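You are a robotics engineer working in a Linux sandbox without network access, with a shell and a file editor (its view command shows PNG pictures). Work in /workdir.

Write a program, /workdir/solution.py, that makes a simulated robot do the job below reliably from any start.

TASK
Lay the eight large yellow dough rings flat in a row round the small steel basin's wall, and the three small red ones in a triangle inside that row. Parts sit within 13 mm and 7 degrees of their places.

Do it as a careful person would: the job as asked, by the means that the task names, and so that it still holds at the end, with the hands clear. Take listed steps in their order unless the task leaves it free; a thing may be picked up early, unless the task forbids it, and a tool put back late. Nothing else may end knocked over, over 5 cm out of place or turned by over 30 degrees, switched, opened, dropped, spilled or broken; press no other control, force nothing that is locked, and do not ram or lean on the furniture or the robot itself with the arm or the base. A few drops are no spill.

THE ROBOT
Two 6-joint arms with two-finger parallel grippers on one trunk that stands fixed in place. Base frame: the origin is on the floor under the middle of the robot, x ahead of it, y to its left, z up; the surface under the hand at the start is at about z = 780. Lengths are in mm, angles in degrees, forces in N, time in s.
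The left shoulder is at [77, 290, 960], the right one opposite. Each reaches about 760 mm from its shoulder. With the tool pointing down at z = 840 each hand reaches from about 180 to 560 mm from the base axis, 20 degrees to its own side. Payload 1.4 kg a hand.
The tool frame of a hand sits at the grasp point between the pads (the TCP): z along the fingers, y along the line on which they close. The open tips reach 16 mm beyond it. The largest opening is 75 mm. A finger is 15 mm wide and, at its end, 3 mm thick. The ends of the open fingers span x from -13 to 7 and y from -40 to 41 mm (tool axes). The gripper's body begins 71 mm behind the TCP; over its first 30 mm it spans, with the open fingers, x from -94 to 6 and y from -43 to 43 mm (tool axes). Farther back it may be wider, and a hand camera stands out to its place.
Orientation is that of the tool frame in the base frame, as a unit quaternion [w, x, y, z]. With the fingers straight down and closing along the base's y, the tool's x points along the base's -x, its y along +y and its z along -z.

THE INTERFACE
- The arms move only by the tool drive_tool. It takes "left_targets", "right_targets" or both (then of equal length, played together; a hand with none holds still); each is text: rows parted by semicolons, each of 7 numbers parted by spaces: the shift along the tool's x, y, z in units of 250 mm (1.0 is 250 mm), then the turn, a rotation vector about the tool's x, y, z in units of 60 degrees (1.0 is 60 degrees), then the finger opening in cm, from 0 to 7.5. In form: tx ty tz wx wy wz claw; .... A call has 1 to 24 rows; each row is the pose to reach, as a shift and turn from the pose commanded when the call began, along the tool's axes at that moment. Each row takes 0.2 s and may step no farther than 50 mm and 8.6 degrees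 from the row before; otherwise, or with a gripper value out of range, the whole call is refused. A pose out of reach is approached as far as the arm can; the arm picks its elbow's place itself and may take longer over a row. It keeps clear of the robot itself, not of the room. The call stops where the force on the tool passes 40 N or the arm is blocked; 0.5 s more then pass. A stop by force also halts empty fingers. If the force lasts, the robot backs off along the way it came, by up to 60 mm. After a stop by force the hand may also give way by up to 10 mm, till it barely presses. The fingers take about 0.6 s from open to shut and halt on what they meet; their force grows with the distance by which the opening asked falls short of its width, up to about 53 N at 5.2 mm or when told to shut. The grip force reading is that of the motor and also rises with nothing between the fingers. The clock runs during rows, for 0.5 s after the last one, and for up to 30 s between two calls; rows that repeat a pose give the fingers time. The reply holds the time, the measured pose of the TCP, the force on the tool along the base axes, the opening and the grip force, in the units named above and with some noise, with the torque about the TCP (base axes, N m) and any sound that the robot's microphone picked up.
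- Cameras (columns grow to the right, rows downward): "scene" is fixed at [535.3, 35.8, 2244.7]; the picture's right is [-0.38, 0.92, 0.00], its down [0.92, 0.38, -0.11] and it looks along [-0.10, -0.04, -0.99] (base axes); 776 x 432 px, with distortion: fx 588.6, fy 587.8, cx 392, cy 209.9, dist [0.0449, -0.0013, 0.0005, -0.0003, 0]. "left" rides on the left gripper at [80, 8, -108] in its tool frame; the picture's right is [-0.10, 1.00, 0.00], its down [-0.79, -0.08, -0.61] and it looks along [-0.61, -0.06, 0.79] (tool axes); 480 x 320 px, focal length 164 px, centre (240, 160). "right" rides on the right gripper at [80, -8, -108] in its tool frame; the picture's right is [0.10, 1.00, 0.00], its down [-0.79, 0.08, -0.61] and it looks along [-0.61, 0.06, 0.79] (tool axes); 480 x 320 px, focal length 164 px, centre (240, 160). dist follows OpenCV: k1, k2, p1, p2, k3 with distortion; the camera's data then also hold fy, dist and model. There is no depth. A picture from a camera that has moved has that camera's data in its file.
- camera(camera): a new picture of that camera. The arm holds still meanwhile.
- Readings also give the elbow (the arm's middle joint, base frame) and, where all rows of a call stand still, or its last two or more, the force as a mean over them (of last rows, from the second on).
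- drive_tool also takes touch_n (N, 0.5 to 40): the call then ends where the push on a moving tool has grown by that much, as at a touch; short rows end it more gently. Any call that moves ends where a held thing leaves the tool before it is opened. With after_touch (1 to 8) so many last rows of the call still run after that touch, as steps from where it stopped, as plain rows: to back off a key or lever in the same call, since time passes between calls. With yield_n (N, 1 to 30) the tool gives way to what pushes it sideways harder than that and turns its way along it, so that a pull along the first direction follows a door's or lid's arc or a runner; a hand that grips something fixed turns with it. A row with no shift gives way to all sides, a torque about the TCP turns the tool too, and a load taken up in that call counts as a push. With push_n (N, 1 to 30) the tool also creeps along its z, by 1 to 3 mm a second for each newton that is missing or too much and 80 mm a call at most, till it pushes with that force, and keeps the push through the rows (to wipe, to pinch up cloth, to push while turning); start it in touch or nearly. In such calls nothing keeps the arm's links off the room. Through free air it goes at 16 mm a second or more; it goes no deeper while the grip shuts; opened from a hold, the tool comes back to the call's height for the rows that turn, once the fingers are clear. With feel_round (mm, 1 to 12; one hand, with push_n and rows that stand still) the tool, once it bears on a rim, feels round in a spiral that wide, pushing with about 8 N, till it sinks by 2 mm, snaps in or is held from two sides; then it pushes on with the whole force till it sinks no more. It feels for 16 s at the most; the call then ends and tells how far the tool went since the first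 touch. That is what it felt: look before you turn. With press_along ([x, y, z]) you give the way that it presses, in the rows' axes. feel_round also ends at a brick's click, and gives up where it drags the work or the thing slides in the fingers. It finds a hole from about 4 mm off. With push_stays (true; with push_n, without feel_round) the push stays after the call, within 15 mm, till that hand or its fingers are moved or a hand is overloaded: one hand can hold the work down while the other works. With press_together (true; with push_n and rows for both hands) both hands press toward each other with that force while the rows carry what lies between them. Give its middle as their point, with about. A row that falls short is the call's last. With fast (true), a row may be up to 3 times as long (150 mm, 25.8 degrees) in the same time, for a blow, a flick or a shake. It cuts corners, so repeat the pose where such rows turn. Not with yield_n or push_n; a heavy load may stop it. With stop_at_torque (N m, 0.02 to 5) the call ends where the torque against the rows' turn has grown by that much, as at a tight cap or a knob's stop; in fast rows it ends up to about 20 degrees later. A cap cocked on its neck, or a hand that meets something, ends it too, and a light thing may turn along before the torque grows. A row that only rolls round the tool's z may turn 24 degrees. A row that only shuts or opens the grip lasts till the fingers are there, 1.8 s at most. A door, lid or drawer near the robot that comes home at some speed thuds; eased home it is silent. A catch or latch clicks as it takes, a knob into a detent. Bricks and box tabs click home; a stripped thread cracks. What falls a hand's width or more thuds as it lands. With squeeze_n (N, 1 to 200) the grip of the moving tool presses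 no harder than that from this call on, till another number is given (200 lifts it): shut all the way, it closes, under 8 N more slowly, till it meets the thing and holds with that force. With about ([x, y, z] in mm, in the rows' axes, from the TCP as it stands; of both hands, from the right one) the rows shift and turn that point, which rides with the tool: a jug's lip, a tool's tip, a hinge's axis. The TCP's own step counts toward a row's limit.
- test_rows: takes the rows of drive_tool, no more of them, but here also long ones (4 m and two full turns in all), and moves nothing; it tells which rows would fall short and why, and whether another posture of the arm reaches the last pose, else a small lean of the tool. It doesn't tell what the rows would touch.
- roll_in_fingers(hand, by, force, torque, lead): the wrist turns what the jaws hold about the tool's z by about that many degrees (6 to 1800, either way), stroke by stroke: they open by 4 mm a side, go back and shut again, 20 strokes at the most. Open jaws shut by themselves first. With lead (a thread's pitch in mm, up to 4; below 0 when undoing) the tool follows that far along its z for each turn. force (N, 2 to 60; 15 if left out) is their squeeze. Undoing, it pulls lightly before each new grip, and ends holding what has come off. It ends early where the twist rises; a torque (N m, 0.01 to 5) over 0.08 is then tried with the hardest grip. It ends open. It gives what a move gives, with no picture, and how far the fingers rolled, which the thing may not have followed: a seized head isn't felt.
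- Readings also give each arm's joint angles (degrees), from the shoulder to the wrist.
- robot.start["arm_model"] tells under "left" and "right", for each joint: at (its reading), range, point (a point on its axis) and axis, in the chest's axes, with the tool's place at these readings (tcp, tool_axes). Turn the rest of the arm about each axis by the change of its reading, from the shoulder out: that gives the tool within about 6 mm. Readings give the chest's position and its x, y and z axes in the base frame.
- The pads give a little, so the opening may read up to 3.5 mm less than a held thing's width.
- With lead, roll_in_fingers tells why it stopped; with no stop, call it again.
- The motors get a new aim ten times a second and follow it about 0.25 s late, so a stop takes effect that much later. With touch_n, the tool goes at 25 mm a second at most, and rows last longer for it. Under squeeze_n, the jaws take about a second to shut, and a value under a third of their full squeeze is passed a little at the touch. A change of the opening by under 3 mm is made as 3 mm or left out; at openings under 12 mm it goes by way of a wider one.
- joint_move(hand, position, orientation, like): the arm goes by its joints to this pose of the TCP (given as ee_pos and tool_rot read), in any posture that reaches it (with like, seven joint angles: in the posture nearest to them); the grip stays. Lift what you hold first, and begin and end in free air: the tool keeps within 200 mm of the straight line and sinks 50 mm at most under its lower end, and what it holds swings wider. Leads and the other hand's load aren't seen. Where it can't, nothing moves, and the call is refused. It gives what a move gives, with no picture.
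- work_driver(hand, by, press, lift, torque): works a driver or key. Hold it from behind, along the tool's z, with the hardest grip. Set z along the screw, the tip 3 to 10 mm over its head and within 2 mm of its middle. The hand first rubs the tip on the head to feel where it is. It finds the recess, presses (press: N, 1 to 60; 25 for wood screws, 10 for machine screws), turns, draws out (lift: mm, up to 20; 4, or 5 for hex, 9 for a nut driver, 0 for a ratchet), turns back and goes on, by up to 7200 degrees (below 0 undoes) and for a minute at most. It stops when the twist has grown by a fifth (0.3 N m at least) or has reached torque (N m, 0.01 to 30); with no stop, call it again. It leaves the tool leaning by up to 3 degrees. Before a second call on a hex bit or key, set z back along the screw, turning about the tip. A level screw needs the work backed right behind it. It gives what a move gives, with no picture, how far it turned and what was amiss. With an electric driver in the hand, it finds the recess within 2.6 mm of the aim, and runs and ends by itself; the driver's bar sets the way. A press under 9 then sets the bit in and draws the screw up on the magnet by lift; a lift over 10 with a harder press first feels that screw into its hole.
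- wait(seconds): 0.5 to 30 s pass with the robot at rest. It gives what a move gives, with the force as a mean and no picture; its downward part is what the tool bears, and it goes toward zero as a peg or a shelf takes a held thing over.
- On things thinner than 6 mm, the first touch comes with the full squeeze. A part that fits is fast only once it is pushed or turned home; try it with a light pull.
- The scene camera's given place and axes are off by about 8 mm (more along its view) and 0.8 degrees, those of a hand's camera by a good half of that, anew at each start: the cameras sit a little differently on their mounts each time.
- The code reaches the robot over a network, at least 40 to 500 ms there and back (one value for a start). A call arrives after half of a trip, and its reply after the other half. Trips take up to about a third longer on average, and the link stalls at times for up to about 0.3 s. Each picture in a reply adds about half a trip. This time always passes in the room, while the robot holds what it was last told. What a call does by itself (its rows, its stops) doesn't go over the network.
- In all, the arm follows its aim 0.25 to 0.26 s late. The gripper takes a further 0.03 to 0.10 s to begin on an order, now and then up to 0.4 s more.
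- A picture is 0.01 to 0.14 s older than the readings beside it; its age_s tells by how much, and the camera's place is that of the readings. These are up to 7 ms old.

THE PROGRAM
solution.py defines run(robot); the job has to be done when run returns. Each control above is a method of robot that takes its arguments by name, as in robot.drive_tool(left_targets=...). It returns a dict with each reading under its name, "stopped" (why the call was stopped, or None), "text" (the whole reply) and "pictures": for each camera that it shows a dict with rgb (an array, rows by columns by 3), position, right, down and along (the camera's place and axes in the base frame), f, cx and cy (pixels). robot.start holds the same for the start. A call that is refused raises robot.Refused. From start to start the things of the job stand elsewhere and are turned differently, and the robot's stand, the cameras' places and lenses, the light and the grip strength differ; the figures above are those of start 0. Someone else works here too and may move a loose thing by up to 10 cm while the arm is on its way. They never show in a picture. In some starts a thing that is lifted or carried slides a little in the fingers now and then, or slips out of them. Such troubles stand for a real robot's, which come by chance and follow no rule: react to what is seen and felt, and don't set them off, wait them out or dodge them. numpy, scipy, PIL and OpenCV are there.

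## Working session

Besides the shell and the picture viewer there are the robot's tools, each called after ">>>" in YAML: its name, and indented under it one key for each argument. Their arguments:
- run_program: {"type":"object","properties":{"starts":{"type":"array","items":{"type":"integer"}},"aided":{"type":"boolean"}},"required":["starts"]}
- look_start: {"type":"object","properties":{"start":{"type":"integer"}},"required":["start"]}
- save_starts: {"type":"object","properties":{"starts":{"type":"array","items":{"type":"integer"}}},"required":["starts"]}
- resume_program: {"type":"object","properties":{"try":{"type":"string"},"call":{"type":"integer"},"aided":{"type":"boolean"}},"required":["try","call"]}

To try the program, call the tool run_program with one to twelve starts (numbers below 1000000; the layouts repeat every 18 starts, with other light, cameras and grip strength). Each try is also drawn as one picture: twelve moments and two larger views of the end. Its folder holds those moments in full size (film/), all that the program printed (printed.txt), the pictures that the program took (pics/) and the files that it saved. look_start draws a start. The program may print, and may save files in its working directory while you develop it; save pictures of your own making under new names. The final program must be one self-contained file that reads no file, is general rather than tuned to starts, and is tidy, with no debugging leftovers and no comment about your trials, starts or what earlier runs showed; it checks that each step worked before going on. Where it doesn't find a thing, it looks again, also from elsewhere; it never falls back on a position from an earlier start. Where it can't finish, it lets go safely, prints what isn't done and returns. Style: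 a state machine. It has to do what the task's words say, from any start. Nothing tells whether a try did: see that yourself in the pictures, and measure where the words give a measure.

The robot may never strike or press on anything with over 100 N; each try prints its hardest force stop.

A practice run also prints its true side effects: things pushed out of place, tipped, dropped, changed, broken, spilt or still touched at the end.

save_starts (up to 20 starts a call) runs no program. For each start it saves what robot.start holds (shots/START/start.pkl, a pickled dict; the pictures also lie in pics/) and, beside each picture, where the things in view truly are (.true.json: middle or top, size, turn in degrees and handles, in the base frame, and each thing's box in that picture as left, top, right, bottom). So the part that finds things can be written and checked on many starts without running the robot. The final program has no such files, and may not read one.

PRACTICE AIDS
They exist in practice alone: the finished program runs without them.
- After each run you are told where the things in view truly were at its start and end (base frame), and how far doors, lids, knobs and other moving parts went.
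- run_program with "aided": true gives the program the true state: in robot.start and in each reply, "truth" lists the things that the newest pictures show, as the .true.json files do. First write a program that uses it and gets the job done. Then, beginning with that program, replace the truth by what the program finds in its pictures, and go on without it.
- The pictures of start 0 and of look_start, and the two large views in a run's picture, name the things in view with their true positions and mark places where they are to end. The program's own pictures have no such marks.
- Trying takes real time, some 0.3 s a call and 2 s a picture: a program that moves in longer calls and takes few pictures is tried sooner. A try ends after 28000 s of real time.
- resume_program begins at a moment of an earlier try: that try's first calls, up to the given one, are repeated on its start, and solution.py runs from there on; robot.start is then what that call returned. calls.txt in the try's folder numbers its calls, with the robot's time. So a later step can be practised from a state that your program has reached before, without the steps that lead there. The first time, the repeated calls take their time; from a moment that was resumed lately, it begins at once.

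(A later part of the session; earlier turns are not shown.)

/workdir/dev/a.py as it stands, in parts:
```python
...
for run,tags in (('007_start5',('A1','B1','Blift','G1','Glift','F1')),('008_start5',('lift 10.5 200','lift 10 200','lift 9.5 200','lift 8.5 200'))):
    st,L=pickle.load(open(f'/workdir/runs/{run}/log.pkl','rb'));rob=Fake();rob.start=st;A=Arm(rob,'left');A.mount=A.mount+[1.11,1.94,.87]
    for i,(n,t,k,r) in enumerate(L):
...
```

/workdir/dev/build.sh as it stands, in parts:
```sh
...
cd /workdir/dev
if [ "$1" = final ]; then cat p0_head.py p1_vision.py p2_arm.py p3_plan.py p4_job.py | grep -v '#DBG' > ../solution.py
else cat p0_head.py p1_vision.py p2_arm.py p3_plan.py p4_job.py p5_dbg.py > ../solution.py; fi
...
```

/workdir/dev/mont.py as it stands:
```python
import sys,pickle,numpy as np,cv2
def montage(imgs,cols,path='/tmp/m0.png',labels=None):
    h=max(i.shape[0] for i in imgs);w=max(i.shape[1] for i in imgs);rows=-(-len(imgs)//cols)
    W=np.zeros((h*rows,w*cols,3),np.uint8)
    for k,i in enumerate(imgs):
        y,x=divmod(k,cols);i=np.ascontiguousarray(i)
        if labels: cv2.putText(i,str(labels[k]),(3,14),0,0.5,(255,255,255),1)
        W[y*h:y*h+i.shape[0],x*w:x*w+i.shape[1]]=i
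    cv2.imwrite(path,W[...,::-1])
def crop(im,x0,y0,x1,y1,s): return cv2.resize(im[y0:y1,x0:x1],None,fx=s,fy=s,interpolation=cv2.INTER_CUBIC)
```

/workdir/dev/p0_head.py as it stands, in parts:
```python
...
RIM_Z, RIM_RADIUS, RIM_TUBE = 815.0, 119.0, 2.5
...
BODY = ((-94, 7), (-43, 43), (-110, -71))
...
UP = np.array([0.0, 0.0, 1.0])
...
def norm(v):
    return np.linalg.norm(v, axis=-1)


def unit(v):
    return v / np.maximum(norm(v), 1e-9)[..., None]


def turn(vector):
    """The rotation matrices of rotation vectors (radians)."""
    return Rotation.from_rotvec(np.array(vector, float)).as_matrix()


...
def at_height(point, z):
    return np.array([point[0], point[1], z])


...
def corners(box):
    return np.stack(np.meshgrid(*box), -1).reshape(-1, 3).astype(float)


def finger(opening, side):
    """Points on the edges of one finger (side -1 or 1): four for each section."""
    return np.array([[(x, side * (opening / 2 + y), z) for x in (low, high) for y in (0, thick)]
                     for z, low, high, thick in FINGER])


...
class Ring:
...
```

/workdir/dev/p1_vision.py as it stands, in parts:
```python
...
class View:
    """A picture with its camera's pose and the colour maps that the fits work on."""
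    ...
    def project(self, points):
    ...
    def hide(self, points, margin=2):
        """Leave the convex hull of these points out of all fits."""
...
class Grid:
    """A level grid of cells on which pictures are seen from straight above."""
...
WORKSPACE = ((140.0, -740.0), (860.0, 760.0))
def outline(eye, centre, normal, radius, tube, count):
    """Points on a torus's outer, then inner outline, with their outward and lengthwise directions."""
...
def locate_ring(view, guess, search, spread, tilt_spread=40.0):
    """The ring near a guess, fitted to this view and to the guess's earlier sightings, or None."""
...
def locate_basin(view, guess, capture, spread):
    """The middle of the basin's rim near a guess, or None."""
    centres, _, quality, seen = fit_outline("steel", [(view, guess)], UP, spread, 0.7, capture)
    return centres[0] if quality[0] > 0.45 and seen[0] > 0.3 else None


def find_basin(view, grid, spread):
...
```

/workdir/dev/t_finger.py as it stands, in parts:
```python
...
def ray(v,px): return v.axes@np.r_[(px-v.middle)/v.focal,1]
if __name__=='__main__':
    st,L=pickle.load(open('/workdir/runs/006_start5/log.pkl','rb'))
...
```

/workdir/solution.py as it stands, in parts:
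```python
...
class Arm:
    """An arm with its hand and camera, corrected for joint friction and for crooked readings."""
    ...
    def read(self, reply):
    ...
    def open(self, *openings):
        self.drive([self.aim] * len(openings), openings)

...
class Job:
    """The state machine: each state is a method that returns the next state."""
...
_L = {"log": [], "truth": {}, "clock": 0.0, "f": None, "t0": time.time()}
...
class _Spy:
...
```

>>> run_program:
  starts: [5,8]
  aided: true

```text
start 5: the program ran to its end; ended at 1818 s after 796 calls; force stops 0; side effects: rg yellow broken; rg yellow broken; picture: runs/009_start5/film.png
truly, at the start (base frame, mm): small steel basin middle [455.0, -65.0, 799.0], turned -87.0 degrees; large yellow dough ring middle [394.0, 383.0, 797.0], turned -168.0 degrees; large yellow dough ring middle [394.0, 299.0, 797.0], turned -133.0 degrees; large yellow dough ring middle [402.0, 215.0, 797.0], turned -160.0 degrees; large yellow dough ring middle [391.0, 114.0, 797.0], turned 30.0 degrees; large yellow dough ring middle [477.0, 389.0, 797.0], turned 94.0 degrees; large yellow dough ring middle [485.0, 302.0, 797.0], turned -162.0 degrees; large yellow dough ring middle [489.0, 215.0, 797.0], turned -10.0 degrees; large yellow dough ring middle [517.0, 127.0, 797.0], turned 8.0 degrees; small red dough ring middle [421.0, -356.0, 797.0], turned 94.0 degrees; small red dough ring middle [410.0, -463.0, 797.0], turned -58.0 degrees; small red dough ring middle [352.0, -506.0, 797.0], turned -42.0 degrees; narrow pastry board middle [426.0, -409.0, 786.0], turned -114.0 degrees; wide pastry board middle [441.0, 257.0, 786.0], turned -87.0 degrees
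truly, at the end (base frame, mm): small steel basin middle [454.0, -65.0, 799.0], turned -87.0 degrees; large yellow dough ring middle [507.0, -119.0, 789.0], turned -171.0 degrees; large yellow dough ring middle [454.0, 11.0, 789.0], turned 83.0 degrees; large yellow dough ring middle [507.0, -16.0, 789.0], turned -174.0 degrees; large yellow dough ring middle [530.0, -63.0, 789.0], turned 9.0 degrees; large yellow dough ring middle [486.0, 225.0, 797.0], turned -50.0 degrees; large yellow dough ring middle [478.0, 291.0, 797.0], turned -155.0 degrees; large yellow dough ring middle [453.0, -142.0, 789.0], turned 11.0 degrees; large yellow dough ring middle [517.0, 133.0, 797.0], turned 5.0 degrees; small red dough ring middle [421.0, -356.0, 797.0], turned 94.0 degrees; small red dough ring middle [410.0, -463.0, 797.0], turned -58.0 degrees; small red dough ring middle [352.0, -506.0, 797.0], turned -42.0 degrees; bottle cap middle [460.0, 642.0, 1028.0], turned -90.0 degrees; green water bottle middle [460.0, 642.0, 907.0], turned -90.0 degrees; narrow pastry board middle [426.0, -409.0, 786.0], turned -114.0 degrees
truly, parts that move: kitchen scale tare button slides from 0 (shut) to 2 (open) mm: -0 at the start, -0 to -0 on the way, -0 at the end; hanging ring turns from -1 (shut) to 100 (open) degrees: -0.4 at the start, -0.4 to -0.4 on the way, -0.4 at the end
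lay was cut short: the ring is not in the fingers
grasp was cut short: stopped in row 2 (left hand): the held thing left the tool; the commanded pose is now the measured one
grasp was cut short: the ring is not in the fingers
grasp was cut short: the ring is not in the fingers
grasp was cut short: the ring is not in the fingers
grasp was cut short: the ring is not in the fingers
grasp was cut short: stopped in row 2 (left hand): the held thing left the tool; the commanded pose is now the measured one
carry was cut short: the ring is not in the fingers
grasp was cut short: stopped in row 2 (left hand): the held thing left the tool; the commanded pose is now the measured one
grasp was cut short: the ring is not in the fingers
grasp was cut short: stopped in row 2 (left hand): the held thing left the tool; the commanded pose is now the measured one
grasp was cut short: the ring is not in the fingers
grasp was cut short: stopped in row 1 (left hand): the held thing left the tool; the commanded pose is now the measured one
carry was cut short: stopped in row 1 (left hand): the held thing left the tool; the commanded pose is now the measured one
grasp was cut short: the ring is not in the fingers
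grasp was cut short: the ring is not in the fingers
carry was cut short: the ring is not in the fingers
grasp was cut short: the ring is not in the fingers
grasp was cut short: the ring is not in the fingers
grasp was cut short: the ring is not in the fingers
grasp was cut short: the ring is not in the fingers
Not done: 3 of the 8 yellow rings are not flat in their places.
Not done: 3 of the 3 red rings are not flat in their places.
clock 1818 calls 796 real 3291

start 8: the program ran to its end; ended at 2682 s after 1170 calls; force stops 0; side effects: rg yellow broken; rg yellow broken; picture: runs/009_start8/film.png
truly, at the start (base frame, mm): small steel basin middle [565.0, -131.0, 799.0], turned -88.0 degrees; large yellow dough ring middle [387.0, 348.0, 797.0], turned 178.0 degrees; large yellow dough ring middle [397.0, 245.0, 797.0], turned 164.0 degrees; large yellow dough ring middle [417.0, 147.0, 797.0], turned -65.0 degrees; large yellow dough ring middle [407.0, 54.0, 797.0], turned 14.0 degrees; large yellow dough ring middle [548.0, 350.0, 796.0], turned -90.0 degrees; large yellow dough ring middle [545.0, 251.0, 797.0], turned 0.0 degrees; large yellow dough ring middle [552.0, 140.0, 797.0], turned 14.0 degrees; large yellow dough ring middle [520.0, 43.0, 797.0], turned -74.0 degrees; small red dough ring middle [407.0, -335.0, 797.0], turned 137.0 degrees; small red dough ring middle [451.0, -397.0, 797.0], turned 81.0 degrees; small red dough ring middle [467.0, -552.0, 794.0], turned 120.0 degrees; bottle cap middle [510.0, 592.0, 1028.0], turned -90.0 degrees; green water bottle middle [510.0, 592.0, 907.0], turned -90.0 degrees; wide pastry board middle [470.0, 199.0, 786.0], turned -87.0 degrees; narrow pastry board middle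 [450.0, -427.0, 786.0], turned -83.0 degrees
truly, at the end (base frame, mm): small steel basin middle [493.0, -127.0, 799.0], turned -89.0 degrees; large yellow dough ring middle [396.0, 368.0, 794.0], turned -169.0 degrees; large yellow dough ring middle [424.0, 237.0, 797.0], turned 143.0 degrees; large yellow dough ring middle [426.0, 155.0, 797.0], turned -65.0 degrees; large yellow dough ring middle [470.0, 81.0, 796.0], turned 81.0 degrees; large yellow dough ring middle [525.0, 305.0, 797.0], turned -113.0 degrees; large yellow dough ring middle [569.0, -124.0, 789.0], turned -38.0 degrees; large yellow dough ring middle [559.0, 138.0, 797.0], turned 9.0 degrees; large yellow dough ring middle [506.0, 191.0, 797.0], turned -60.0 degrees; small red dough ring middle [407.0, -335.0, 797.0], turned 137.0 degrees; small red dough ring middle [451.0, -397.0, 797.0], turned 81.0 degrees; small red dough ring middle [467.0, -552.0, 794.0], turned 120.0 degrees; narrow pastry board middle [450.0, -427.0, 786.0], turned -83.0 degrees
truly, parts that move: kitchen scale tare button slides from 0 (shut) to 2 (open) mm: -0 at the start, -0 to -0 on the way, -0 at the end; hanging ring turns from -1 (shut) to 100 (open) degrees: -0.4 at the start, -0.4 to -0.4 on the way, -0.4 at the end
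grasp was cut short: the ring is not in the fingers
grasp was cut short: the ring is not in the fingers
grasp was cut short: stopped in row 2 (right hand): the held thing left the tool; the commanded pose is now the measured one
grasp was cut short: stopped in row 1 (right hand): the held thing left the tool; the commanded pose is now the measured one
grasp was cut short: stopped in row 2 (right hand): the held thing left the tool; the commanded pose is now the measured one
grasp was cut short: stopped in row 1 (left hand): the held thing left the tool; the commanded pose is now the measured one
grasp was cut short: stopped in row 2 (left hand): the held thing left the tool; the commanded pose is now the measured one
grasp was cut short: the ring is not in the fingers
grasp was cut short: the ring is not in the fingers
grasp was cut short: the ring is not in the fingers
grasp was cut short: stopped in row 1 (left hand): the held thing left the tool; the commanded pose is now the measured one
Not done: 7 of the 8 yellow rings are not flat in their places.
Not done: 3 of the 3 red rings are not flat in their places.
clock 2682 calls 1170 real 5416
```

```bash
cd /workdir/runs/009_start5; ls; wc dbg.txt; head -135 dbg.txt | cut -c1-220
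```

```text
calls.txt
dbg.txt
film
film.png
log.pkl
pics
printed.txt
solution.py
  631  8104 42134 dbg.txt
== SURVEY t=0 call=0
  scene scale 1.0101 turn -0.14
  table [465.6 -74.5] 11 placed 0 phase {'yellow': 0, 'red': 0} basin err [0.1 1.4] TRUE 
   in basin 
== CALIBRATE t=10 call=5
left seen 2 rim [454.1 -69.3 815.2] pairs 2 mount [1.2 1.7 1.8] offsets [-0.8  0.1 -0.2  0.   1.4  1.2] [ -1.1 -14.    0.1]
    [[1.6, 3.1, -2.9], [-11.5, 5.2, 0.2]]
left seen 7 rim None pairs 7 mount None offsets [ 0.3  0.3 -0.7 -0.1  0.4  1.9] [ 7.4 -0.6  0.7]
    [[-11.2, -0.0, -0.4], [-18.8, 0.7, 7.5], [-11.4, 1.3, -1.8], [-3.2, -1.8, -7.8], [-8.6, -1.8, -4.0], [3.0, -8.1, -12.3], [-9.0, 1.6, -4.4]]
left seen 8 rim None pairs 6 mount None offsets [ 0.4 -0.2  0.   0.   0.5  1.6] [11.8 -4.   1.2]
    [[-4.8, 9.8, 12.8], [8.5, 7.5, -2.6], [19.2, 8.2, -7.7], [9.3, 11.0, -3.3], [14.1, 4.6, -3.5], [10.7, 15.3, -4.1]]
left seen 6 rim [465.1 -75.7 816.6] pairs 7 mount None offsets [ 1.1 -0.6  0.5  0.3  0.9  2.5] [14.7 -1.6  2.5]
    [[-0.3, -2.1, 3.9], [7.6, -1.6, -2.2], [7.9, -4.8, -2.6], [21.1, -3.2, -8.1], [12.6, 0.3, -3.5], [2.5, -3.3, 0.8], [-0.4, -1.2, 1.6]]
right seen 1 rim [460.5 -59.5 824. ] pairs 1 mount [0.3 0.9 0.1] offsets [-0.7  0.5  0.4  0.2  0.4 -0. ] [ 5.8 -6.  -0.2]
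    [[-5.1, 15.0, 9.0]]
right seen 4 rim None pairs 4 mount None offsets [-1.3 -0.7 -1.2  5.2 -1.9 -1.2] [19.5 -4.6  4.2]
    [[1.7, -15.5, -14.3], [-6.5, -16.6, -6.4], [-2.6, -25.8, -12.5], [3.8, -28.5, -18.2]]
right seen 4 rim None pairs 4 mount None offsets [-0.5 -0.3 -0.4  3.3 -1.1  0.7] [ 16.9 -11.8   2.8]
    [[21.0, 8.7, -12.7], [16.3, 7.4, -5.8], [9.8, 13.2, -5.1], [7.7, 26.8, -4.6]]
right seen 2 rim [466.1 -78.4 820. ] pairs 3 mount [-0.3  2.  -0.7] offsets [ 0.2 -0.1 -1.3  4.9 -0.4  0.8] [ 18.3 -12.6   3. ]
    [[3.8, -3.9, -4.6], [4.3, -0.6, -2.4], [0.5, -4.0, 5.0]]
== SURVEY t=115 call=54
  table [465.6 -74.5] 11 placed 0 phase {'yellow': 0, 'red': 0} basin err [0.1 1.4] TRUE 
   in basin 
== DECIDE t=115 call=55
  transfer right yellow [401.1 106.  797. ] tilt 0 -> [540.6 -74.5 789. ]  cost 0.0 side 1 wrist [ -3.5  -0.2 104.3] tries 0
== APPROACH t=115 call=55
  hover d [-7.7 -9.7  9.8] tilt 6 dir 18 q 0.91 guess tilt 0 dir 0 true d [ 0.1 -0.9  0. ] tilt 0
== GRASP t=133 call=60
  low d [1.9 2.8 2.2] tilt 3 dir 36 q 0.88 guess tilt 0 dir 0 true d [ 0.1 -0.9 -1. ] tilt 0
  down [-0.5 -1.4 -3.8]
  pinch 11.6 12.1 2.7
  held [ -1.  -22.   13.8] [0. 0.] -> [ -5.8 -18.6  15.4] [ 2.9 -6.3] q 0.92 tilt 7 sq 1.0 true [ -4.3 -21.8  20.1] tilt 0
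== CARRY t=144 call=67
  held [ -5.8 -18.6  15.4] [ 2.9 -6.3] -> NONE sq 1.8 true [ -3.2 -21.9  17.1] tilt 5
  rim [-1.9 -2.4  3.6]
  target [0. 0. 0.] gap 1.0
== LAY t=148 call=69
  held [ -5.8 -18.6  15.4] [ 2.9 -6.3] -> NONE sq 1.0 true [ -0.6 -19.6  11.5] tilt 6
== RECOVER t=151 call=71
== SURVEY t=155 call=73
  table [465.6 -74.5] 11 placed 1 phase {'yellow': 0, 'red': 0} basin err [0.2 1.4] TRUE r76.0/a1/z789.0/t0
   in basin r77.3/a1
== DECIDE t=165 call=77
  transfer left yellow [489.  382.2 797. ] tilt 0 -> [ 518.6 -127.6  789. ]  cost 1.4 side 1 wrist [ -3.9 -11.7  45.8] tries 0
== APPROACH t=165 call=77
  hover d [ 3.2 -1.9  2.2] tilt 2 dir -62 q 0.93 guess tilt 0 dir 0 true d [-0.2  0.5  0. ] tilt 0
== GRASP t=175 call=81
  low d [0.6 0.4 0.1] tilt 2 dir -90 q 0.81 guess tilt 0 dir 0 true d [-0.2  0.5  0. ] tilt 0
  down [-1.1  2.3 -7. ]
== SURVEY t=184 call=86
  table [465.6 -74.4] 11 placed 1 phase {'yellow': 0, 'red': 0} basin err [0.1 1.5] TRUE r76.0/a1/z789.0/t0
   in basin r77.1/a1
== DECIDE t=189 call=89
  transfer left yellow [405.6 291.9 797. ] tilt 0 -> [ 518.6 -127.5  789. ]  cost 1.4 side 1 wrist [ -3.2 -11.7  43.2] tries 0
== APPROACH t=189 call=89
  hover d [ 0.9  0.5 -0.6] tilt 2 dir -156 q 0.91 guess tilt 0 dir 0 true d [0.1 0.  0. ] tilt 0
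== GRASP t=200 call=93
  low d [ 1.1  2.2 -0.5] tilt 2 dir 159 q 0.78 guess tilt 0 dir 0 true d [0.1 0.  0. ] tilt 0
  down [ 2.7  0.2 -7.1]
== SURVEY t=209 call=98
  table [465.6 -74.5] 11 placed 1 phase {'yellow': 0, 'red': 0} basin err [0.2 1.4] TRUE r76.0/a1/z789.0/t0
   in basin r77.2/a1
== DECIDE t=214 call=101
  transfer left yellow [499.9 207.3 797. ] tilt 0 -> [ 518.6 -127.5  789. ]  cost 1.4 side 1 wrist [ -3.9 -11.5  46.9] tries 0
== APPROACH t=214 call=101
  hover d [-0.3  0.   1.8] tilt 3 dir 77 q 0.93 guess tilt 0 dir 0 true d [ 0.6 -0.5  0. ] tilt 0
== GRASP t=226 call=105
  low d [0.6 2.9 0.2] tilt 2 dir 91 q 0.78 guess tilt 0 dir 0 true d [ 0.6 -0.5  0. ] tilt 0
  down [-0.5  0.2 -5.2]
  pinch 11.6 12.0 2.5
  STOPPED drive_tool stopped in row 2 (left hand): the held thing left the tool; the commanded pose is now the measured one
== RECOVER t=235 call=111
== CARRY t=237 call=112
  held [ -1.4 -21.7  20.6] [  5.6 -10.2] -> [ -4.5 -19.7  20.4] [  6.2 -14.3] q 0.90 tilt 6 sq 1.4 true [ -6.1 -20.4  22.3] tilt 1
  near [-1.3 -1.3  0. ] q0.9 [-2.2 -0.4  2.1] q0.8 [-1.4 -0.2  0.4] q0.8
  target [0. 0. 0.] gap 29.9
== LAY t=241 call=114
  held [ -4.5 -19.7  20.4] [  6.2 -14.3] -> [ -5.  -20.   21.2] [  6.7 -14.6] q 0.83 tilt 6 sq 0.6 true [ -4.6 -20.2  21.3] tilt 2
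  near [ 0.5 -1.1  0.2] q0.9 [-0.7 -0.4  2.1] q0.8 [-0.2 -0.1  0.5] q0.8
  target [0. 0. 0.] gap 30.4
  laid [ 0.3 -0.6  1.9]
== SURVEY t=251 call=119
  table [465.6 -74.5] 11 placed 1 phase {'yellow': 0, 'red': 0} basin err [0.1 1.4] TRUE r76.0/a1/z789.0/t0
   in basin r77.2/a1
== DECIDE t=256 call=122
  transfer left yellow [496.2 294.2 797. ] tilt 0 -> [ 518.6 -127.5  789. ]  cost 1.4 side 1 wrist [ -3.8 -11.6  46.3] tries 0
== APPROACH t=256 call=122
  hover d [ 0.7 -0.2  0.2] tilt 3 dir 139 q 0.91 guess tilt 0 dir 0 true d [0.5 0.6 0. ] tilt 0
== GRASP t=268 call=126
  low d [ 0.1  3.  -0.2] tilt 4 dir 132 q 0.82 guess tilt 0 dir 0 true d [0.5 0.6 0. ] tilt 0
  down [ 1.9 -1.3 -5.9]
== SURVEY t=276 call=131
  table [465.6 -74.5] 11 placed 1 phase {'yellow': 0, 'red': 0} basin err [0.1 1.4] TRUE r76.0/a1/z789.0/t0
   in basin r77.2/a1
== DECIDE t=282 call=134
  transfer left yellow [405.6 375.8 797. ] tilt 0 -> [ 518.6 -127.5  789. ]  cost 1.4 side 1 wrist [ -3.2 -11.7  43.2] tries 0
== APPROACH t=282 call=134
  hover d [0.  0.  1.6] tilt 3 dir 91 q 0.91 guess tilt 0 dir 0 true d [-0.7  1.   0. ] tilt 0
== GRASP t=292 call=138
  low d [-0.6  2.2  0.1] tilt 4 dir 93 q 0.75 guess tilt 0 dir 0 true d [-0.7  1.   0. ] tilt 0
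  down [ 0.7  0.9 -4.4]
  pinch 11.6 12.0 2.2
  held [ -1.4 -21.7  19.9] [  5.6 -10.2] -> [ -3.7 -19.2  17.7] [  5.4 -14.2] q 0.72 tilt 4 sq 1.0 true [ -3.4 -21.   21.3] tilt 1
== CARRY t=301 call=144
  held [ -3.7 -19.2  17.7] [  5.4 -14.2] -> [ -3.9 -19.5  18.4] [  4.2 -12.4] q 0.86 tilt 5 sq 1.2 true [  0.1 -23.2  23.4] tilt 8
  rim [-1.8  2.6  4.2]
  target [0. 0. 0.] gap 1.0
== LAY t=308 call=147
  held [ -3.9 -19.5  18.4] [  4.2 -12.4] -> [ -4.6 -19.9  19.3] [  6.4 -13.5] q 0.85 tilt 4 sq 0.9 true [ -1.2 -21.8  18.7] tilt 8
  rim [ 0.1 -0.4 -0.8]
  target [0. 0. 0.] gap 1.0
  laid [ 0.2 -0.3  1. ]
== INSPECT t=322 call=154
  inspect yellow n 1 d [-1.  -1.6  0.5] tilt 4.6 q 0.75 gap 0.6 true d [ 0.2 -3.   0. ] (tool [ 2.7 -1.3  0.7]) tilt 0.0
== SURVEY t=322 call=155
  table [465.3 -74.5] 11 placed 2 phase {'yellow': 0, 'red': 0} basin err [0.9 1.4] TRUE r76.4/a-45/z789.0/t0 r77.0/a1/z789.0/t0
   in basin r76.7/a-46 r77.2/a1
== DECIDE t=332 call=159
  transfer left yellow [412.5 207.2 797. ] tilt 0 -> [518.3 -21.4 789. ]  cost 0.2 side 1 wrist [ -5.8  -1.4 101.1] tries 0
== APPROACH t=332 call=159
  hover d [-2.8  1.2 -0.2] tilt 3 dir 43 q 0.89 guess tilt 0 dir 0 true d [ 0.1 -0.1  0. ] tilt 0
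== GRASP t=347 call=163
  low d [0.5 0.7 0.3] tilt 2 dir 82 q 0.83 guess tilt 0 dir 0 true d [ 0.1 -0.1  0. ] tilt 0
  down [-0.6  2.9 -3.7]
  pinch 11.6 10.1 9.9
  held [ -1.1 -21.9  16.8] [ 2.  -5.6] -> NONE sq 0.0 true [ -2.1 -18.3  67.1] tilt 0
== RECOVER t=358 call=170
== SURVEY t=361 call=172
  table [465.3 -74.5] 11 placed 2 phase {'yellow': 0, 'red': 0} basin err [0.9 1.4] TRUE r76.4/a-45/z789.0/t0 r77.0/a1/z789.0/t0
   in basin r76.7/a-46 r77.8/a1
== DECIDE t=370 call=176
  transfer left yellow [528.6 118.6 797. ] tilt 0 -> [518.3 -21.4 789. ]  cost 0.2 side 1 wrist [ -5.9  -1.1 103.3] tries 0
== APPROACH t=370 call=176
  hover d [-2.3  1.2  0.5] tilt 3 dir 38 q 0.92 guess tilt 0 dir 0 true d [-0.  -0.7  0. ] tilt 0
```

```bash
cd /workdir/dev; export OMP_NUM_THREADS=1; cat > replay.py <<'E'
"""replay(run) -> module namespace, with a fake robot that feeds the logged replies."""
import pickle,os,sys,numpy as np
class End(BaseException): pass
class Fake:
    class Refused(Exception): pass
    def __init__(s,start,log,upto=10**9): s.start,s.log,s.i,s.upto=start,log,0,upto
    def __getattr__(s,name):
        def call(**kw):
            if s.i>=min(len(s.log),s.upto): raise End()
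            n,k,r=s.log[s.i]; assert n==name,(s.i,n,name); s.i+=1; return r
        return call
def load(run):
    d='/workdir/runs/'+run
    ns={'__name__':'sol'}; import types; m=types.ModuleType('sol'); sys.modules['sol']=m
    exec(open(d+'/solution.py').read(),m.__dict__)
    m._L['f']=open('/dev/null','w'); m.print=lambda *a,**k:None
    return m,pickle.load(open(d+'/log.pkl','rb'))
def play(m,data,upto=10**9):
    fake=Fake(*data,upto); m.fake=fake
    job=m._L['job']=m.Job(m._Spy(fake))
    try: job.run()
    except End: pass
    return job
E
cat > ex_rec.py <<'E'
from replay import *
run=sys.argv[1]
m,data=load(run)
rec=[];looks=[]
od=m.Arm.drive
def drive(self,aims,openings):
    e=dict(side=self.side,j0=self.joints.copy(),aim0=self.aim.copy(),aims=np.array(aims),openings=list(openings),call=m.fake.i,lag=self.lag.copy(),caller=sys._getframe(2).f_code.co_name,held=self.held is not None,goal=getattr(self,'_goal',None),stop=False,offsets=self.offsets.copy(),shift=self.shift.copy())
    self._goal=None
    try: od(self,aims,openings)
    except m.Stopped: e['stop']=True; raise
    finally:
        r=data[1][m.fake.i-1][2]; e['j1']=self.joints.copy(); e['force']=r.get(self.side+'_wrist_force'); e['width']=self.width; e['squeeze']=self.squeeze; e['read']=r.get(self.side+'_joint angles'); rec.append(e)
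m.Arm.drive=drive
of=m.Arm.follow
def follow(self,goals,learn=False):
    self._goal=np.array(goals[-1]); of(self,goals,learn); rec[-1]['learn']=learn
m.Arm.follow=follow
ol=m.Arm.look
def look(self):
    v=ol(self); looks.append(dict(side=self.side,call=m.fake.i-1,joints=self.joints.copy(),aim=self.aim.copy(),width=self.width,held=self.held,position=v.position.copy(),axes=v.axes.copy(),mount=self.mount.copy(),given_mount=self.given_mount,mount_axes=self.mount_axes,caller=sys._getframe(1).f_code.co_name)); 
    if self.held: looks[-1]['held']=(self.held.centre,self.held.normal)
    return v
m.Arm.look=look
play(m,data)
pickle.dump((rec,looks),open(f'/workdir/runs/{run}/rec.pkl','wb'));print(len(rec),len(looks),m.fake.i,len(data[1]))
E
(time python ex_rec.py 009_start5) 2>&1 | head -3 & (python ex_rec.py 009_start8); wait
python - <<'E'
import pickle,numpy as np
np.set_printoptions(precision=2,suppress=True,linewidth=200,sign=' ')
rec,looks=pickle.load(open('/workdir/runs/009_start5/rec.pkl','rb'))
for e in rec:
    if 76<e['call']<172 and e['goal'] is not None and e['caller']!='park':
        print(e['call'],e['side'][0],e['caller'][:6].ljust(6),len(e['aims']),'move',e['goal']-e['j0'],'aim-j1',e['aims'][-1]-e['j1'],'miss',(e['goal']-e['j1'])[1:4],e['force'])
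E
```

```text
453 162 796 796

real	1m21.919s
679 195 1170 1170
78 l follow 29 move [ 51.6   29.11  -3.09 -29.51 -12.29  45.34] aim-j1 [ 0.41  1.29 -1.15 -0.94 -0.89  0.77] miss [-0.11 -0.35  0.16] [-3.4, -1.4, -0.1]
81 l follow 7 move [ 0.15  3.15  2.85 -6.29  0.05 -0.02] aim-j1 [ 0.47  1.55  0.53 -1.01 -0.71  0.63] miss [ 0.15 -0.27  0.09] [-0.4, -0.3, 1.6]
83 l follow 5 move [ 0.54  1.94  0.38 -2.36  0.18  0.19] aim-j1 [ 0.83  2.59  0.36 -1.76  0.74  0.91] miss [ 1.12 -0.32 -0.7 ] [-1.0, 1.0, 6.5]
85 l follow 8 move [-0.36 -4.21 -4.17  8.45 -0.03 -0.37] aim-j1 [-0.35 -1.94 -0.85  0.75  0.7  -0.82] miss [-0.54 -0.05 -0.35] [1.7, -0.3, -1.4]
86 l follow 14 move [  0.   -29.07   3.03  29.12  11.57 -45.75] aim-j1 [ 0.54 -1.37 -1.39  1.3   0.89 -0.7 ] miss [ 0.03 -0.59  0.2 ] [-0.2, 0.2, -0.1]
90 l follow 31 move [ 61.37  11.91  22.7  -37.61 -11.83  42.71] aim-j1 [ 0.48  1.22  0.68 -1.35 -0.92  0.78] miss [-0.25 -0.   -0.28] [0.1, 0.9, 1.4]
93 l follow 7 move [-0.28  4.23  3.72 -8.35  0.03 -0.42] aim-j1 [-0.16  1.07  0.88 -1.23 -0.7  -0.63] miss [-0.4   0.2  -0.17] [0.7, -0.7, 1.0]
95 l follow 5 move [ 0.21  2.11  0.72 -3.1   0.2   0.26] aim-j1 [ 0.3   2.42  1.05 -2.93  0.84  0.81] miss [ 1.13  0.28 -1.79] [-2.1, 1.0, 9.8]
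97 l follow 8 move [-0.47 -5.57 -4.05  9.71 -0.02 -0.48] aim-j1 [-0.39 -1.61 -1.15  1.3   0.85 -0.62] miss [-0.21 -0.35  0.2 ] [1.1, -0.2, -1.8]
98 l follow 14 move [  0.   -11.71 -23.76  37.81  11.73 -42.21] aim-j1 [ 0.44 -1.37 -0.69  0.69  1.16 -0.37] miss [ 0.03  0.11 -0.41] [0.1, -0.3, -2.4]
102 l follow 35 move [ 75.63  32.19  -7.87 -27.79 -11.56  46.63] aim-j1 [ 0.32  1.25 -0.5  -1.26 -1.09  0.79] miss [-0.04  0.3  -0.13] [-4.2, 0.6, 0.0]
105 l follow 7 move [-0.33  2.65  4.38 -6.79 -0.14 -0.33] aim-j1 [-0.21  1.77  0.15 -0.78 -0.84 -0.61] miss [ 0.48 -0.62  0.36] [-0.1, 0.1, 1.2]
107 l follow 5 move [-0.36  0.64 -0.86  0.59 -0.07 -0.33] aim-j1 [-0.56  1.55 -1.02  0.98 -0.97 -0.72] miss [ 0.04 -0.22 -0.12] [-4.7, -0.2, 0.2]
108 l follow 6 move [ 0.04  1.65  0.6  -2.63 -0.15  0.32] aim-j1 [-0.31  2.02  0.79 -1.86 -0.62  0.77] miss [ 0.5   0.3  -0.88] [-0.8, 1.2, 4.4]
110 l follow 6 move [-0.   -4.17 -4.85  9.02  0.    0.  ] aim-j1 [-0.25 -5.48 -5.7  10.07 -0.35  0.64] miss [-4.08 -4.8   9.02] [0.0, -0.7, -1.0]
111 l follow 6 move [-0.   -4.08 -4.78  8.86  0.    0.  ] aim-j1 [-0.07 -1.78 -1.12  1.02  0.02  0.1 ] miss [-0.38 -0.22 -0.02] [0.4, 0.7, -2.1]
112 l follow 12 move [  3.88  11.94 -22.61  15.74   1.59 -27.79] aim-j1 [ 0.41  1.66 -1.36  1.1   0.79 -0.67] miss [ 0.13 -0.46  0.06] [-6.1, -0.3, -1.3]
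114 l follow 6 move [ 0.44  1.31  5.33 -6.91  0.07  0.44] aim-j1 [ 0.33  1.66  0.61 -1.17  0.62  0.65] miss [ 0.13  0.12 -0.19] [0.6, 0.8, 1.2]
116 l follow 6 move [-0.04  0.86  1.63 -2.42 -0.13 -0.11] aim-j1 [ 0.34  1.65  0.66 -1.15 -0.8  -0.59] miss [ 0.06  0.12 -0.09] [0.2, 0.7, 1.4]
118 l follow 8 move [-0.3  -2.25 -5.19  7.49  0.01 -0.3 ] aim-j1 [-0.27 -1.93 -1.25  0.98 -0.61 -0.57] miss [-0.53 -0.35 -0.06] [0.3, -0.5, -0.5]
119 l follow 14 move [  0.   -43.51  28.03  12.91  10.69 -18.51] aim-j1 [ 0.37 -1.54  0.69  1.2   0.85 -0.73] miss [-0.14  0.1   0.16] [3.1, -0.5, 2.1]
123 l follow 32 move [ 63.98  29.37  -3.49 -29.05 -12.06  45.79] aim-j1 [ 0.41  1.56 -1.23 -0.95 -1.    0.79] miss [-0.05 -0.33  0.15] [-3.9, -1.1, 0.2]
126 l follow 7 move [-0.26  3.06  3.56 -6.76 -0.12 -0.26] aim-j1 [-0.21  1.28  1.04 -1.39 -0.87 -0.72] miss [-0.33  0.44 -0.29] [0.5, -0.4, 1.3]
128 l follow 6 move [ 0.1   1.56  1.01 -2.67 -0.01 -0.13] aim-j1 [ 0.21  2.11  1.22 -2.43 -0.76 -0.7 ] miss [ 0.64  0.42 -1.19] [-0.7, 1.8, 5.4]
130 l follow 8 move [-0.37 -4.25 -4.08  8.41 -0.02 -0.37] aim-j1 [-0.31 -2.16 -0.63  0.69 -0.75 -0.6 ] miss [-0.76  0.27 -0.36] [-0.3, 0.1, -2.7]
131 l follow 14 move [  0.   -29.4    3.51  28.7   11.63 -45.41] aim-j1 [ 0.38 -1.37 -1.29  1.16  0.94 -0.91] miss [ 0.03 -0.39  0.12] [0.2, -0.1, -2.7]
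135 l follow 27 move [ 47.73  13.98  20.15 -36.91 -11.97  42.79] aim-j1 [ 0.32  1.15  0.63 -1.2  -0.91  0.72] miss [-0.31 -0.17  0.03] [-0.3, 0.3, 1.4]
138 l follow 6 move [-0.45  3.67  3.55 -7.49 -0.05 -0.54] aim-j1 [-0.39  1.16  1.02 -1.46 -0.91 -0.81] miss [-0.3   0.22 -0.23] [1.2, -1.3, 1.2]
140 l follow 6 move [ 0.06  1.81  1.05 -3.14  0.1   0.05] aim-j1 [-0.32  1.97  1.11 -2.45  0.74 -0.51] miss [ 0.64  0.22 -1.11] [-0.5, -0.8, 6.6]
142 l follow 6 move [-0.   -5.81 -4.62 10.43  0.   -0.  ] aim-j1 [-0.36 -1.45 -1.21  1.28  0.73 -0.63] miss [-0.05 -0.31  0.24] [0.4, 0.0, -1.9]
144 l follow 26 move [ 67.16  42.45 -70.12  12.82  10.12  62.26] aim-j1 [ 0.5   1.63 -1.11  1.03  0.93  0.79] miss [ 0.3  -0.21 -0.02] [-6.1, 4.6, 0.0]
147 l follow 8 move [ 0.11  0.07  9.17 -9.06  0.12  0.03] aim-j1 [ 0.35  1.9   0.38 -1.16  0.84  0.69] miss [ 0.57 -0.51  0.18] [1.1, -0.4, 2.1]
149 l follow 6 move [ 0.16  0.6  -0.38  0.06  0.1   0.08] aim-j1 [ 0.48  1.43 -0.56 -1.33  0.98  0.78] miss [-0.15  0.34 -0.12] [-4.5, 4.3, 0.2]
150 l follow 6 move [ 0.13  0.67  1.74 -2.34  0.13  0.07] aim-j1 [ 0.45  1.79  0.73 -1.1   0.91  0.73] miss [ 0.27  0.06  0.15] [0.6, 0.7, 1.5]
151 l follow 6 move [ 0.04  0.27  0.06  0.15  0.    0.03] aim-j1 [ 0.39  1.53  0.9   0.94  0.87  0.75] miss [-0.11  0.23 -0.11] [-2.2, 1.4, 1.4]
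153 l follow 9 move [-0.02 -4.07 -5.02  9.09 -0.01 -0.02] aim-j1 [ 0.39 -1.99 -1.03  1.14  0.77  0.58] miss [-0.59 -0.28  0.15] [0.4, -0.3, -0.7]
155 l follow 28 move [   0.    -52.47   43.5    26.34    1.39 -105.19] aim-j1 [ 0.41 -1.4   0.75  1.05  0.8  -0.71] miss [-0.    0.06  0.06] [2.2, -2.4, 1.7]
160 l follow 46 move [ 82.33   5.09  30.89 -40.99  -2.22 100.46] aim-j1 [ 0.43  1.21  0.57 -1.   -0.88  0.91] miss [-0.32 -0.12  0.19] [0.7, 2.1, 0.9]
163 l follow 7 move [-0.04  3.52  4.96 -8.7   0.1   0.02] aim-j1 [ 0.42  1.11  0.62 -1.07  0.69  0.59] miss [-0.48 -0.07  0.12] [-0.5, 1.1, 1.3]
165 l follow 6 move [-0.23 -0.51 -0.06  0.24 -0.16 -0.36] aim-j1 [-0.36 -1.41  0.52  0.84 -0.8  -0.97] miss [-0.01 -0.31 -0.16] [3.2, 0.2, -1.6]
166 l follow 5 move [ 0.01  2.55  0.52 -3.55  0.05 -0.2 ] aim-j1 [-0.27  1.93  0.99 -2.89 -0.64 -0.79] miss [ 0.55  0.33 -1.76] [-1.8, 0.6, 8.1]
168 l follow 6 move [-0.   -6.91 -5.18 12.09  0.   -0.  ] aim-j1 [-0.2  -1.41 -0.76  0.78 -0.27 -0.25] miss [-0.   -0.01 -0.15] [0.2, -0.5, -2.8]
171 l follow 4 move [-0.  0.  0. -0.  0. -0.] aim-j1 [-0.11 -1.33 -0.74  0.78 -0.2  -0.32] miss [-0.02  0.07 -0.06] [0.4, 0.4, -1.7]
```

```bash
cd /workdir/dev; export OMP_NUM_THREADS=1; cat > v_hand.py <<'E'
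from mont import *
exec(''.join(open(f).read() for f in ('p0_head.py','p1_vision.py')))
run=sys.argv[1];calls=list(map(int,sys.argv[2:]))
st,log=pickle.load(open(f'/workdir/runs/{run}/log.pkl','rb'));rec,looks=pickle.load(open(f'/workdir/runs/{run}/rec.pkl','rb'))
ims=[];lab=[]
for c in calls:
    L=min(looks,key=lambda L:abs(L['call']-c));pic=log[L['call']][2]['pictures'][L['side']]
    v=View(pic);v.position=L['mount'];v.axes=L['mount_axes']
    x0,y0,x1,y1,s=190,140,300,250,4
    im=crop(pic['rgb'],x0,y0,x1,y1,s).copy()
    im=(255*(im/255.)**0.7).astype(np.uint8)
    for side in (-1,1):
        for p in v.project(finger(L['width'],side)[:4].reshape(-1,3)):
            cv2.circle(im,tuple(np.int32(np.round((p+0.5-(x0,y0))*s-0.5))),1,(0,255,255),-1)
    ims.append(im);lab.append('%d %s w%.1f'%(L['call'],L['caller'],L['width']))
montage(ims,3,labels=lab)
E
python v_hand.py 009_start5 61 66 82 94 106 113 139 143 164
```

```text
(no output)
```

View /tmp/m0.png

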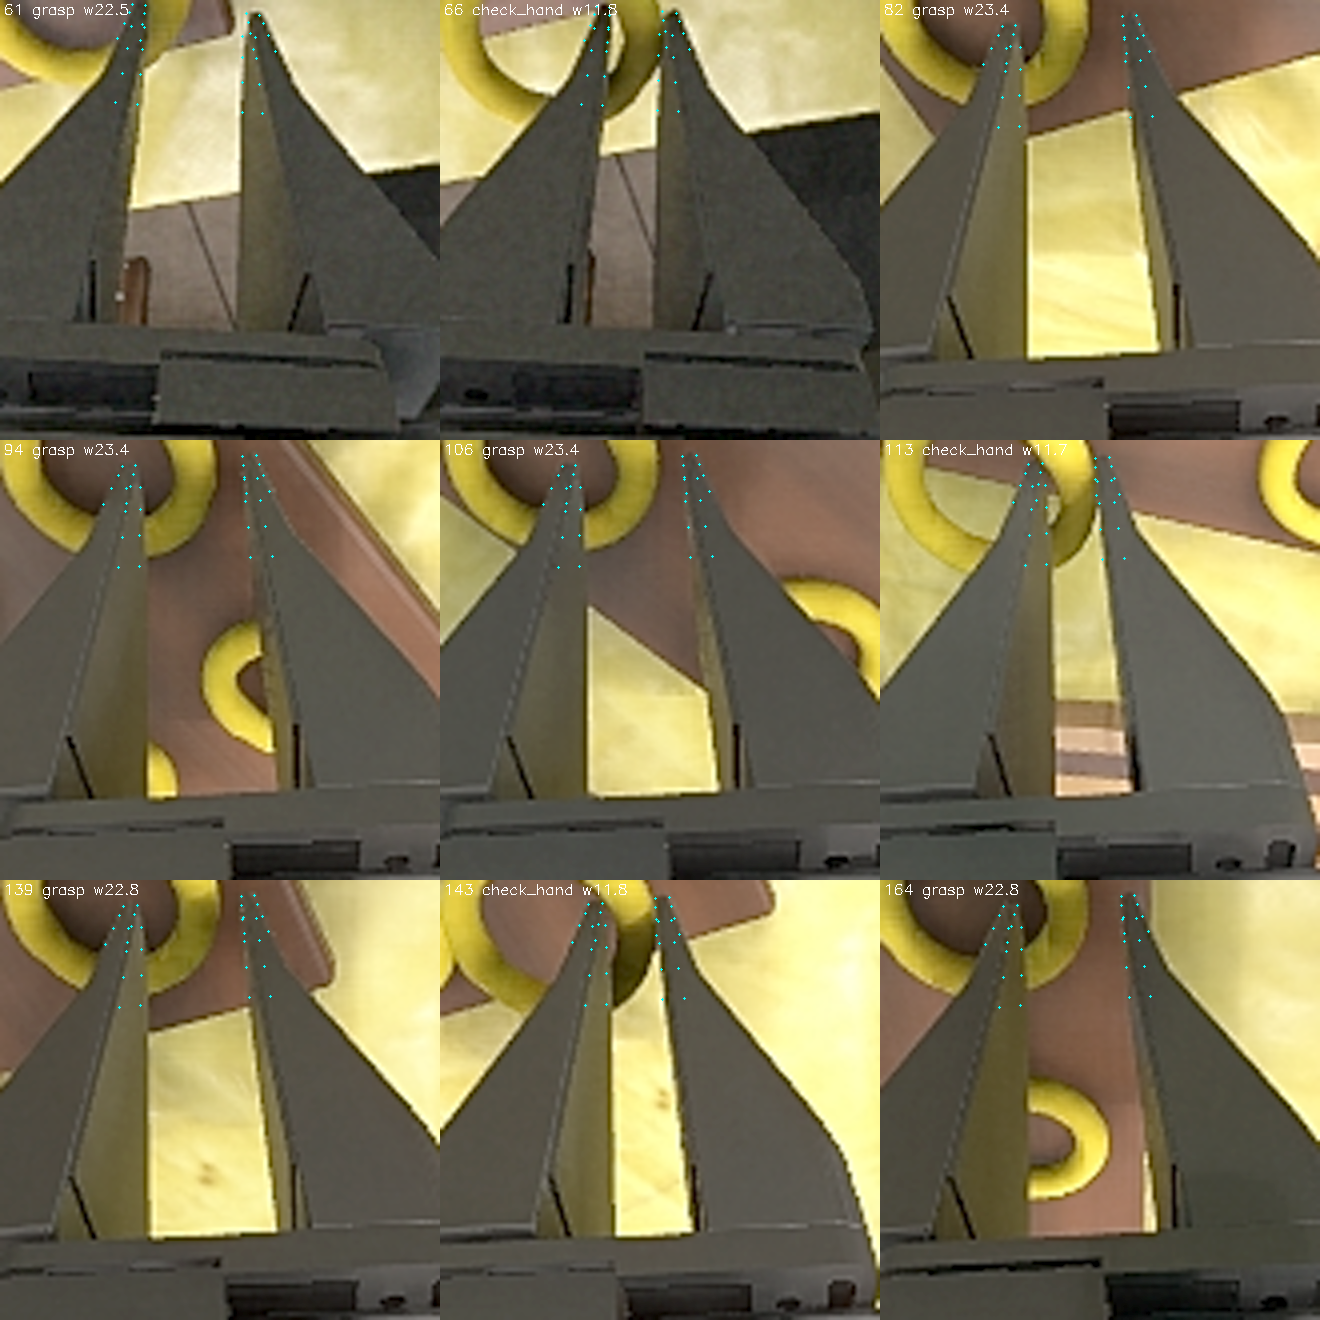

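```bash
cd /workdir/dev; export OMP_NUM_THREADS=1; cat > ex_pnp.py <<'E'
"""True camera poses from true ring places: writes pnp.pkl"""
from mont import *
exec(''.join(open(f).read() for f in ('p0_head.py','p1_vision.py')))
run=sys.argv[1]
st,log=pickle.load(open(f'/workdir/runs/{run}/log.pkl','rb'));rec,looks=pickle.load(open(f'/workdir/runs/{run}/rec.pkl','rb'))
out=[]
tb=[x for x in st['truth'] if 'small steel' in x['name']][0]['centre']
off=at_height(find_basin(View(log[4][2]['pictures']['scene']),Grid(*WORKSPACE),(30,30,1.5))-tb,0)
for L in looks:
    r=log[L['call']][2];pic=r['pictures'][L['side']]
    v=View(pic);v.position=L['position']-off;v.axes=L['axes']
    Rt=v.axes@L['mount_axes'].T;p=v.position-Rt@L['mount']
    parts=[corners((BODY[0],(-62,62),(-110,-58)))]
    for side in (-1,1): parts+=[finger(L['width'],side)[:6],finger(L['width'],side)[5:]]
    for part in parts: v.hide(p+part.reshape(-1,3)@Rt.T)
    S=[];T=[];K=[];Q=[];N=[];TT=[]
    for x in r['truth']:
        c=np.array(x['centre'],float)
        if 'dough ring' in x['name'] and c[2]<805 and (c-v.position)@v.axes[:,2]>60 and norm(c-v.position)<480:
            px=v.project(c)
            if not(15<px[0]<465 and 15<px[1]<305): continue
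            k='red' if 'red' in x['name'] else 'yellow'
            g=locate_ring(v,Ring(k,c),25 if L['caller']=='calibrate' else 15,(30,30,30),8. if x['tilt']<3 else 40.)
            if g and g.quality>0.7: S.append((g.centre-v.position)@v.axes);T.append(c);K.append(k);Q.append(g.quality);N.append(g.normal@v.axes);TT.append(x['tilt'])
    rim=None
    for x in r['truth']:
        if 'small steel' in x['name']:
            c=at_height(x['centre'],RIM_Z);g=locate_basin(v,c,20 if L['caller']=='calibrate' else 12,(30,30,30))
            if g is not None: rim=((g-v.position)@v.axes,c)
    out.append(dict(L,S=np.array(S),T=np.array(T),K=K,Q=Q,N=np.array(N),TT=TT,rim=rim,pos0=v.position))
pickle.dump(out,open(f'/workdir/runs/{run}/pnp.pkl','wb'))
E
python ex_pnp.py 009_start5 & python ex_pnp.py 009_start8; wait
cat > an_pnp.py <<'E'
from mont import *
exec(open('p0_head.py').read())
np.set_printoptions(precision=2,suppress=True,linewidth=200,sign=' ')
for run in sys.argv[1:]:
    D=pickle.load(open(f'/workdir/runs/{run}/pnp.pkl','rb'));rows=[]
    for d in D:
        if len(d['S'])<5: continue
        rays=unit(d['S'])
        def f(x):
            c=(d['T']-d['pos0']-x[:3])@(turn(x[3:])@d['axes'])
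            return np.cross(rays,c).ravel()
        s=least_squares(f,np.zeros(6),loss='soft_l1');x=s.x
        if abs(s.fun).max()>2: continue
        cov=np.linalg.inv(s.jac.T@s.jac)*0.25
        if np.sqrt(np.trace(cov[:3,:3]))>5: continue
        c=(d['T']-d['pos0']-x[:3])@(turn(x[3:])@d['axes'])
        for S,cc,k,tt in zip(d['S'],c,d['K'],d['TT']): rows.append((k=='red',d['side']=='right',norm(cc),norm(S)/norm(cc),tt))
        if d['rim']:
            cc=(d['rim'][1]-d['pos0']-x[:3])@(turn(x[3:])@d['axes']);rows.append((2,d['side']=='right',norm(cc),norm(d['rim'][0])/norm(cc),0))
    rows=np.array(rows)
    for k in (0,1,2):
      for sd in (0,1):
        for lo,hi in ((100,170),(170,220),(220,280),(280,350),(350,500)):
            m=(rows[:,0]==k)&(rows[:,1]==sd)&(rows[:,2]>lo)&(rows[:,2]<hi)
            if m.sum()>1: print(run,'yrs'[k],'LR'[sd],lo,hi,m.sum(),'ratio %.3f +- %.3f'%(np.median(rows[m,3]),rows[m,3].std()))
E
python an_pnp.py 009_start5 009_start8
```

```text
009_start5 y L 170 220 15 ratio 1.004 +- 0.012
009_start5 y L 220 280 21 ratio 1.023 +- 0.013
009_start5 y L 280 350 8 ratio 1.053 +- 0.022
009_start5 y R 170 220 3 ratio 1.004 +- 0.005
009_start8 y L 100 170 12 ratio 1.017 +- 0.044
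009_start8 y L 170 220 94 ratio 1.014 +- 0.038
009_start8 y L 220 280 52 ratio 1.032 +- 0.044
009_start8 y L 280 350 10 ratio 1.036 +- 0.013
009_start8 y R 100 170 44 ratio 1.020 +- 0.022
009_start8 y R 170 220 74 ratio 1.025 +- 0.021
009_start8 y R 220 280 68 ratio 1.036 +- 0.032
009_start8 y R 280 350 17 ratio 1.035 +- 0.028
009_start8 y R 350 500 8 ratio 1.019 +- 0.022
009_start8 s L 350 500 2 ratio 1.045 +- 0.003
009_start8 s R 170 220 3 ratio 0.983 +- 0.003
```

```bash
cd /workdir/dev; export OMP_NUM_THREADS=1; cat > v_edge.py <<'E'
from mont import *
exec(''.join(open(f).read() for f in ('p0_head.py','p1_vision.py')))
np.set_printoptions(precision=2,suppress=True,linewidth=200,sign=' ')
ims=[];lab=[]
for run,picks in (('009_start5',(0,4)),('009_start8',(3,9))):
    st,log=pickle.load(open(f'/workdir/runs/{run}/log.pkl','rb'));D=pickle.load(open(f'/workdir/runs/{run}/pnp.pkl','rb'))
    good=[]
    for d in D:
        if len(d['S'])<5 or d['held'] is not None: continue
        rays=unit(d['S'])
        def f(x):
            c=(d['T']-d['pos0']-x[:3])@(turn(x[3:])@d['axes'])
            return np.cross(rays,c).ravel()
        s=least_squares(f,np.zeros(6),loss='soft_l1');x=s.x
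        if abs(s.fun).max()<2: good.append((d,x))
    for k in picks:
        d,x=good[k];pic=log[d['call']][2]['pictures'][d['side']]
        v=View(pic);v.position=d['pos0']+x[:3];v.axes=turn(x[3:])@d['axes']
        o=np.argsort(norm(d['T']-v.position))
        for j in list(o[:3])+[o[-1]]:
            c=d['T'][j];cx,cy=np.int32(v.project(c));x0,y0=max(cx-42,0),max(cy-42,0);s=4
            im=crop(pic['rgb'],x0,y0,x0+84,y0+84,s).copy()
            pts=outline(v.position,c,UP,22,5,40)[0]
            for p in v.project(pts): cv2.circle(im,tuple(np.int32(np.round((p+0.5-(x0,y0))*s-0.5))),1,(0,0,255),-1)
            ims.append(im);lab.append('%d d%.0f r%.3f t%d'%(d['call'],norm(c-v.position),norm(d['S'][j])/norm(c-v.position),d['TT'][j]))
montage(ims,4,labels=lab)
E
python v_edge.py
```

```text
(no output)
```

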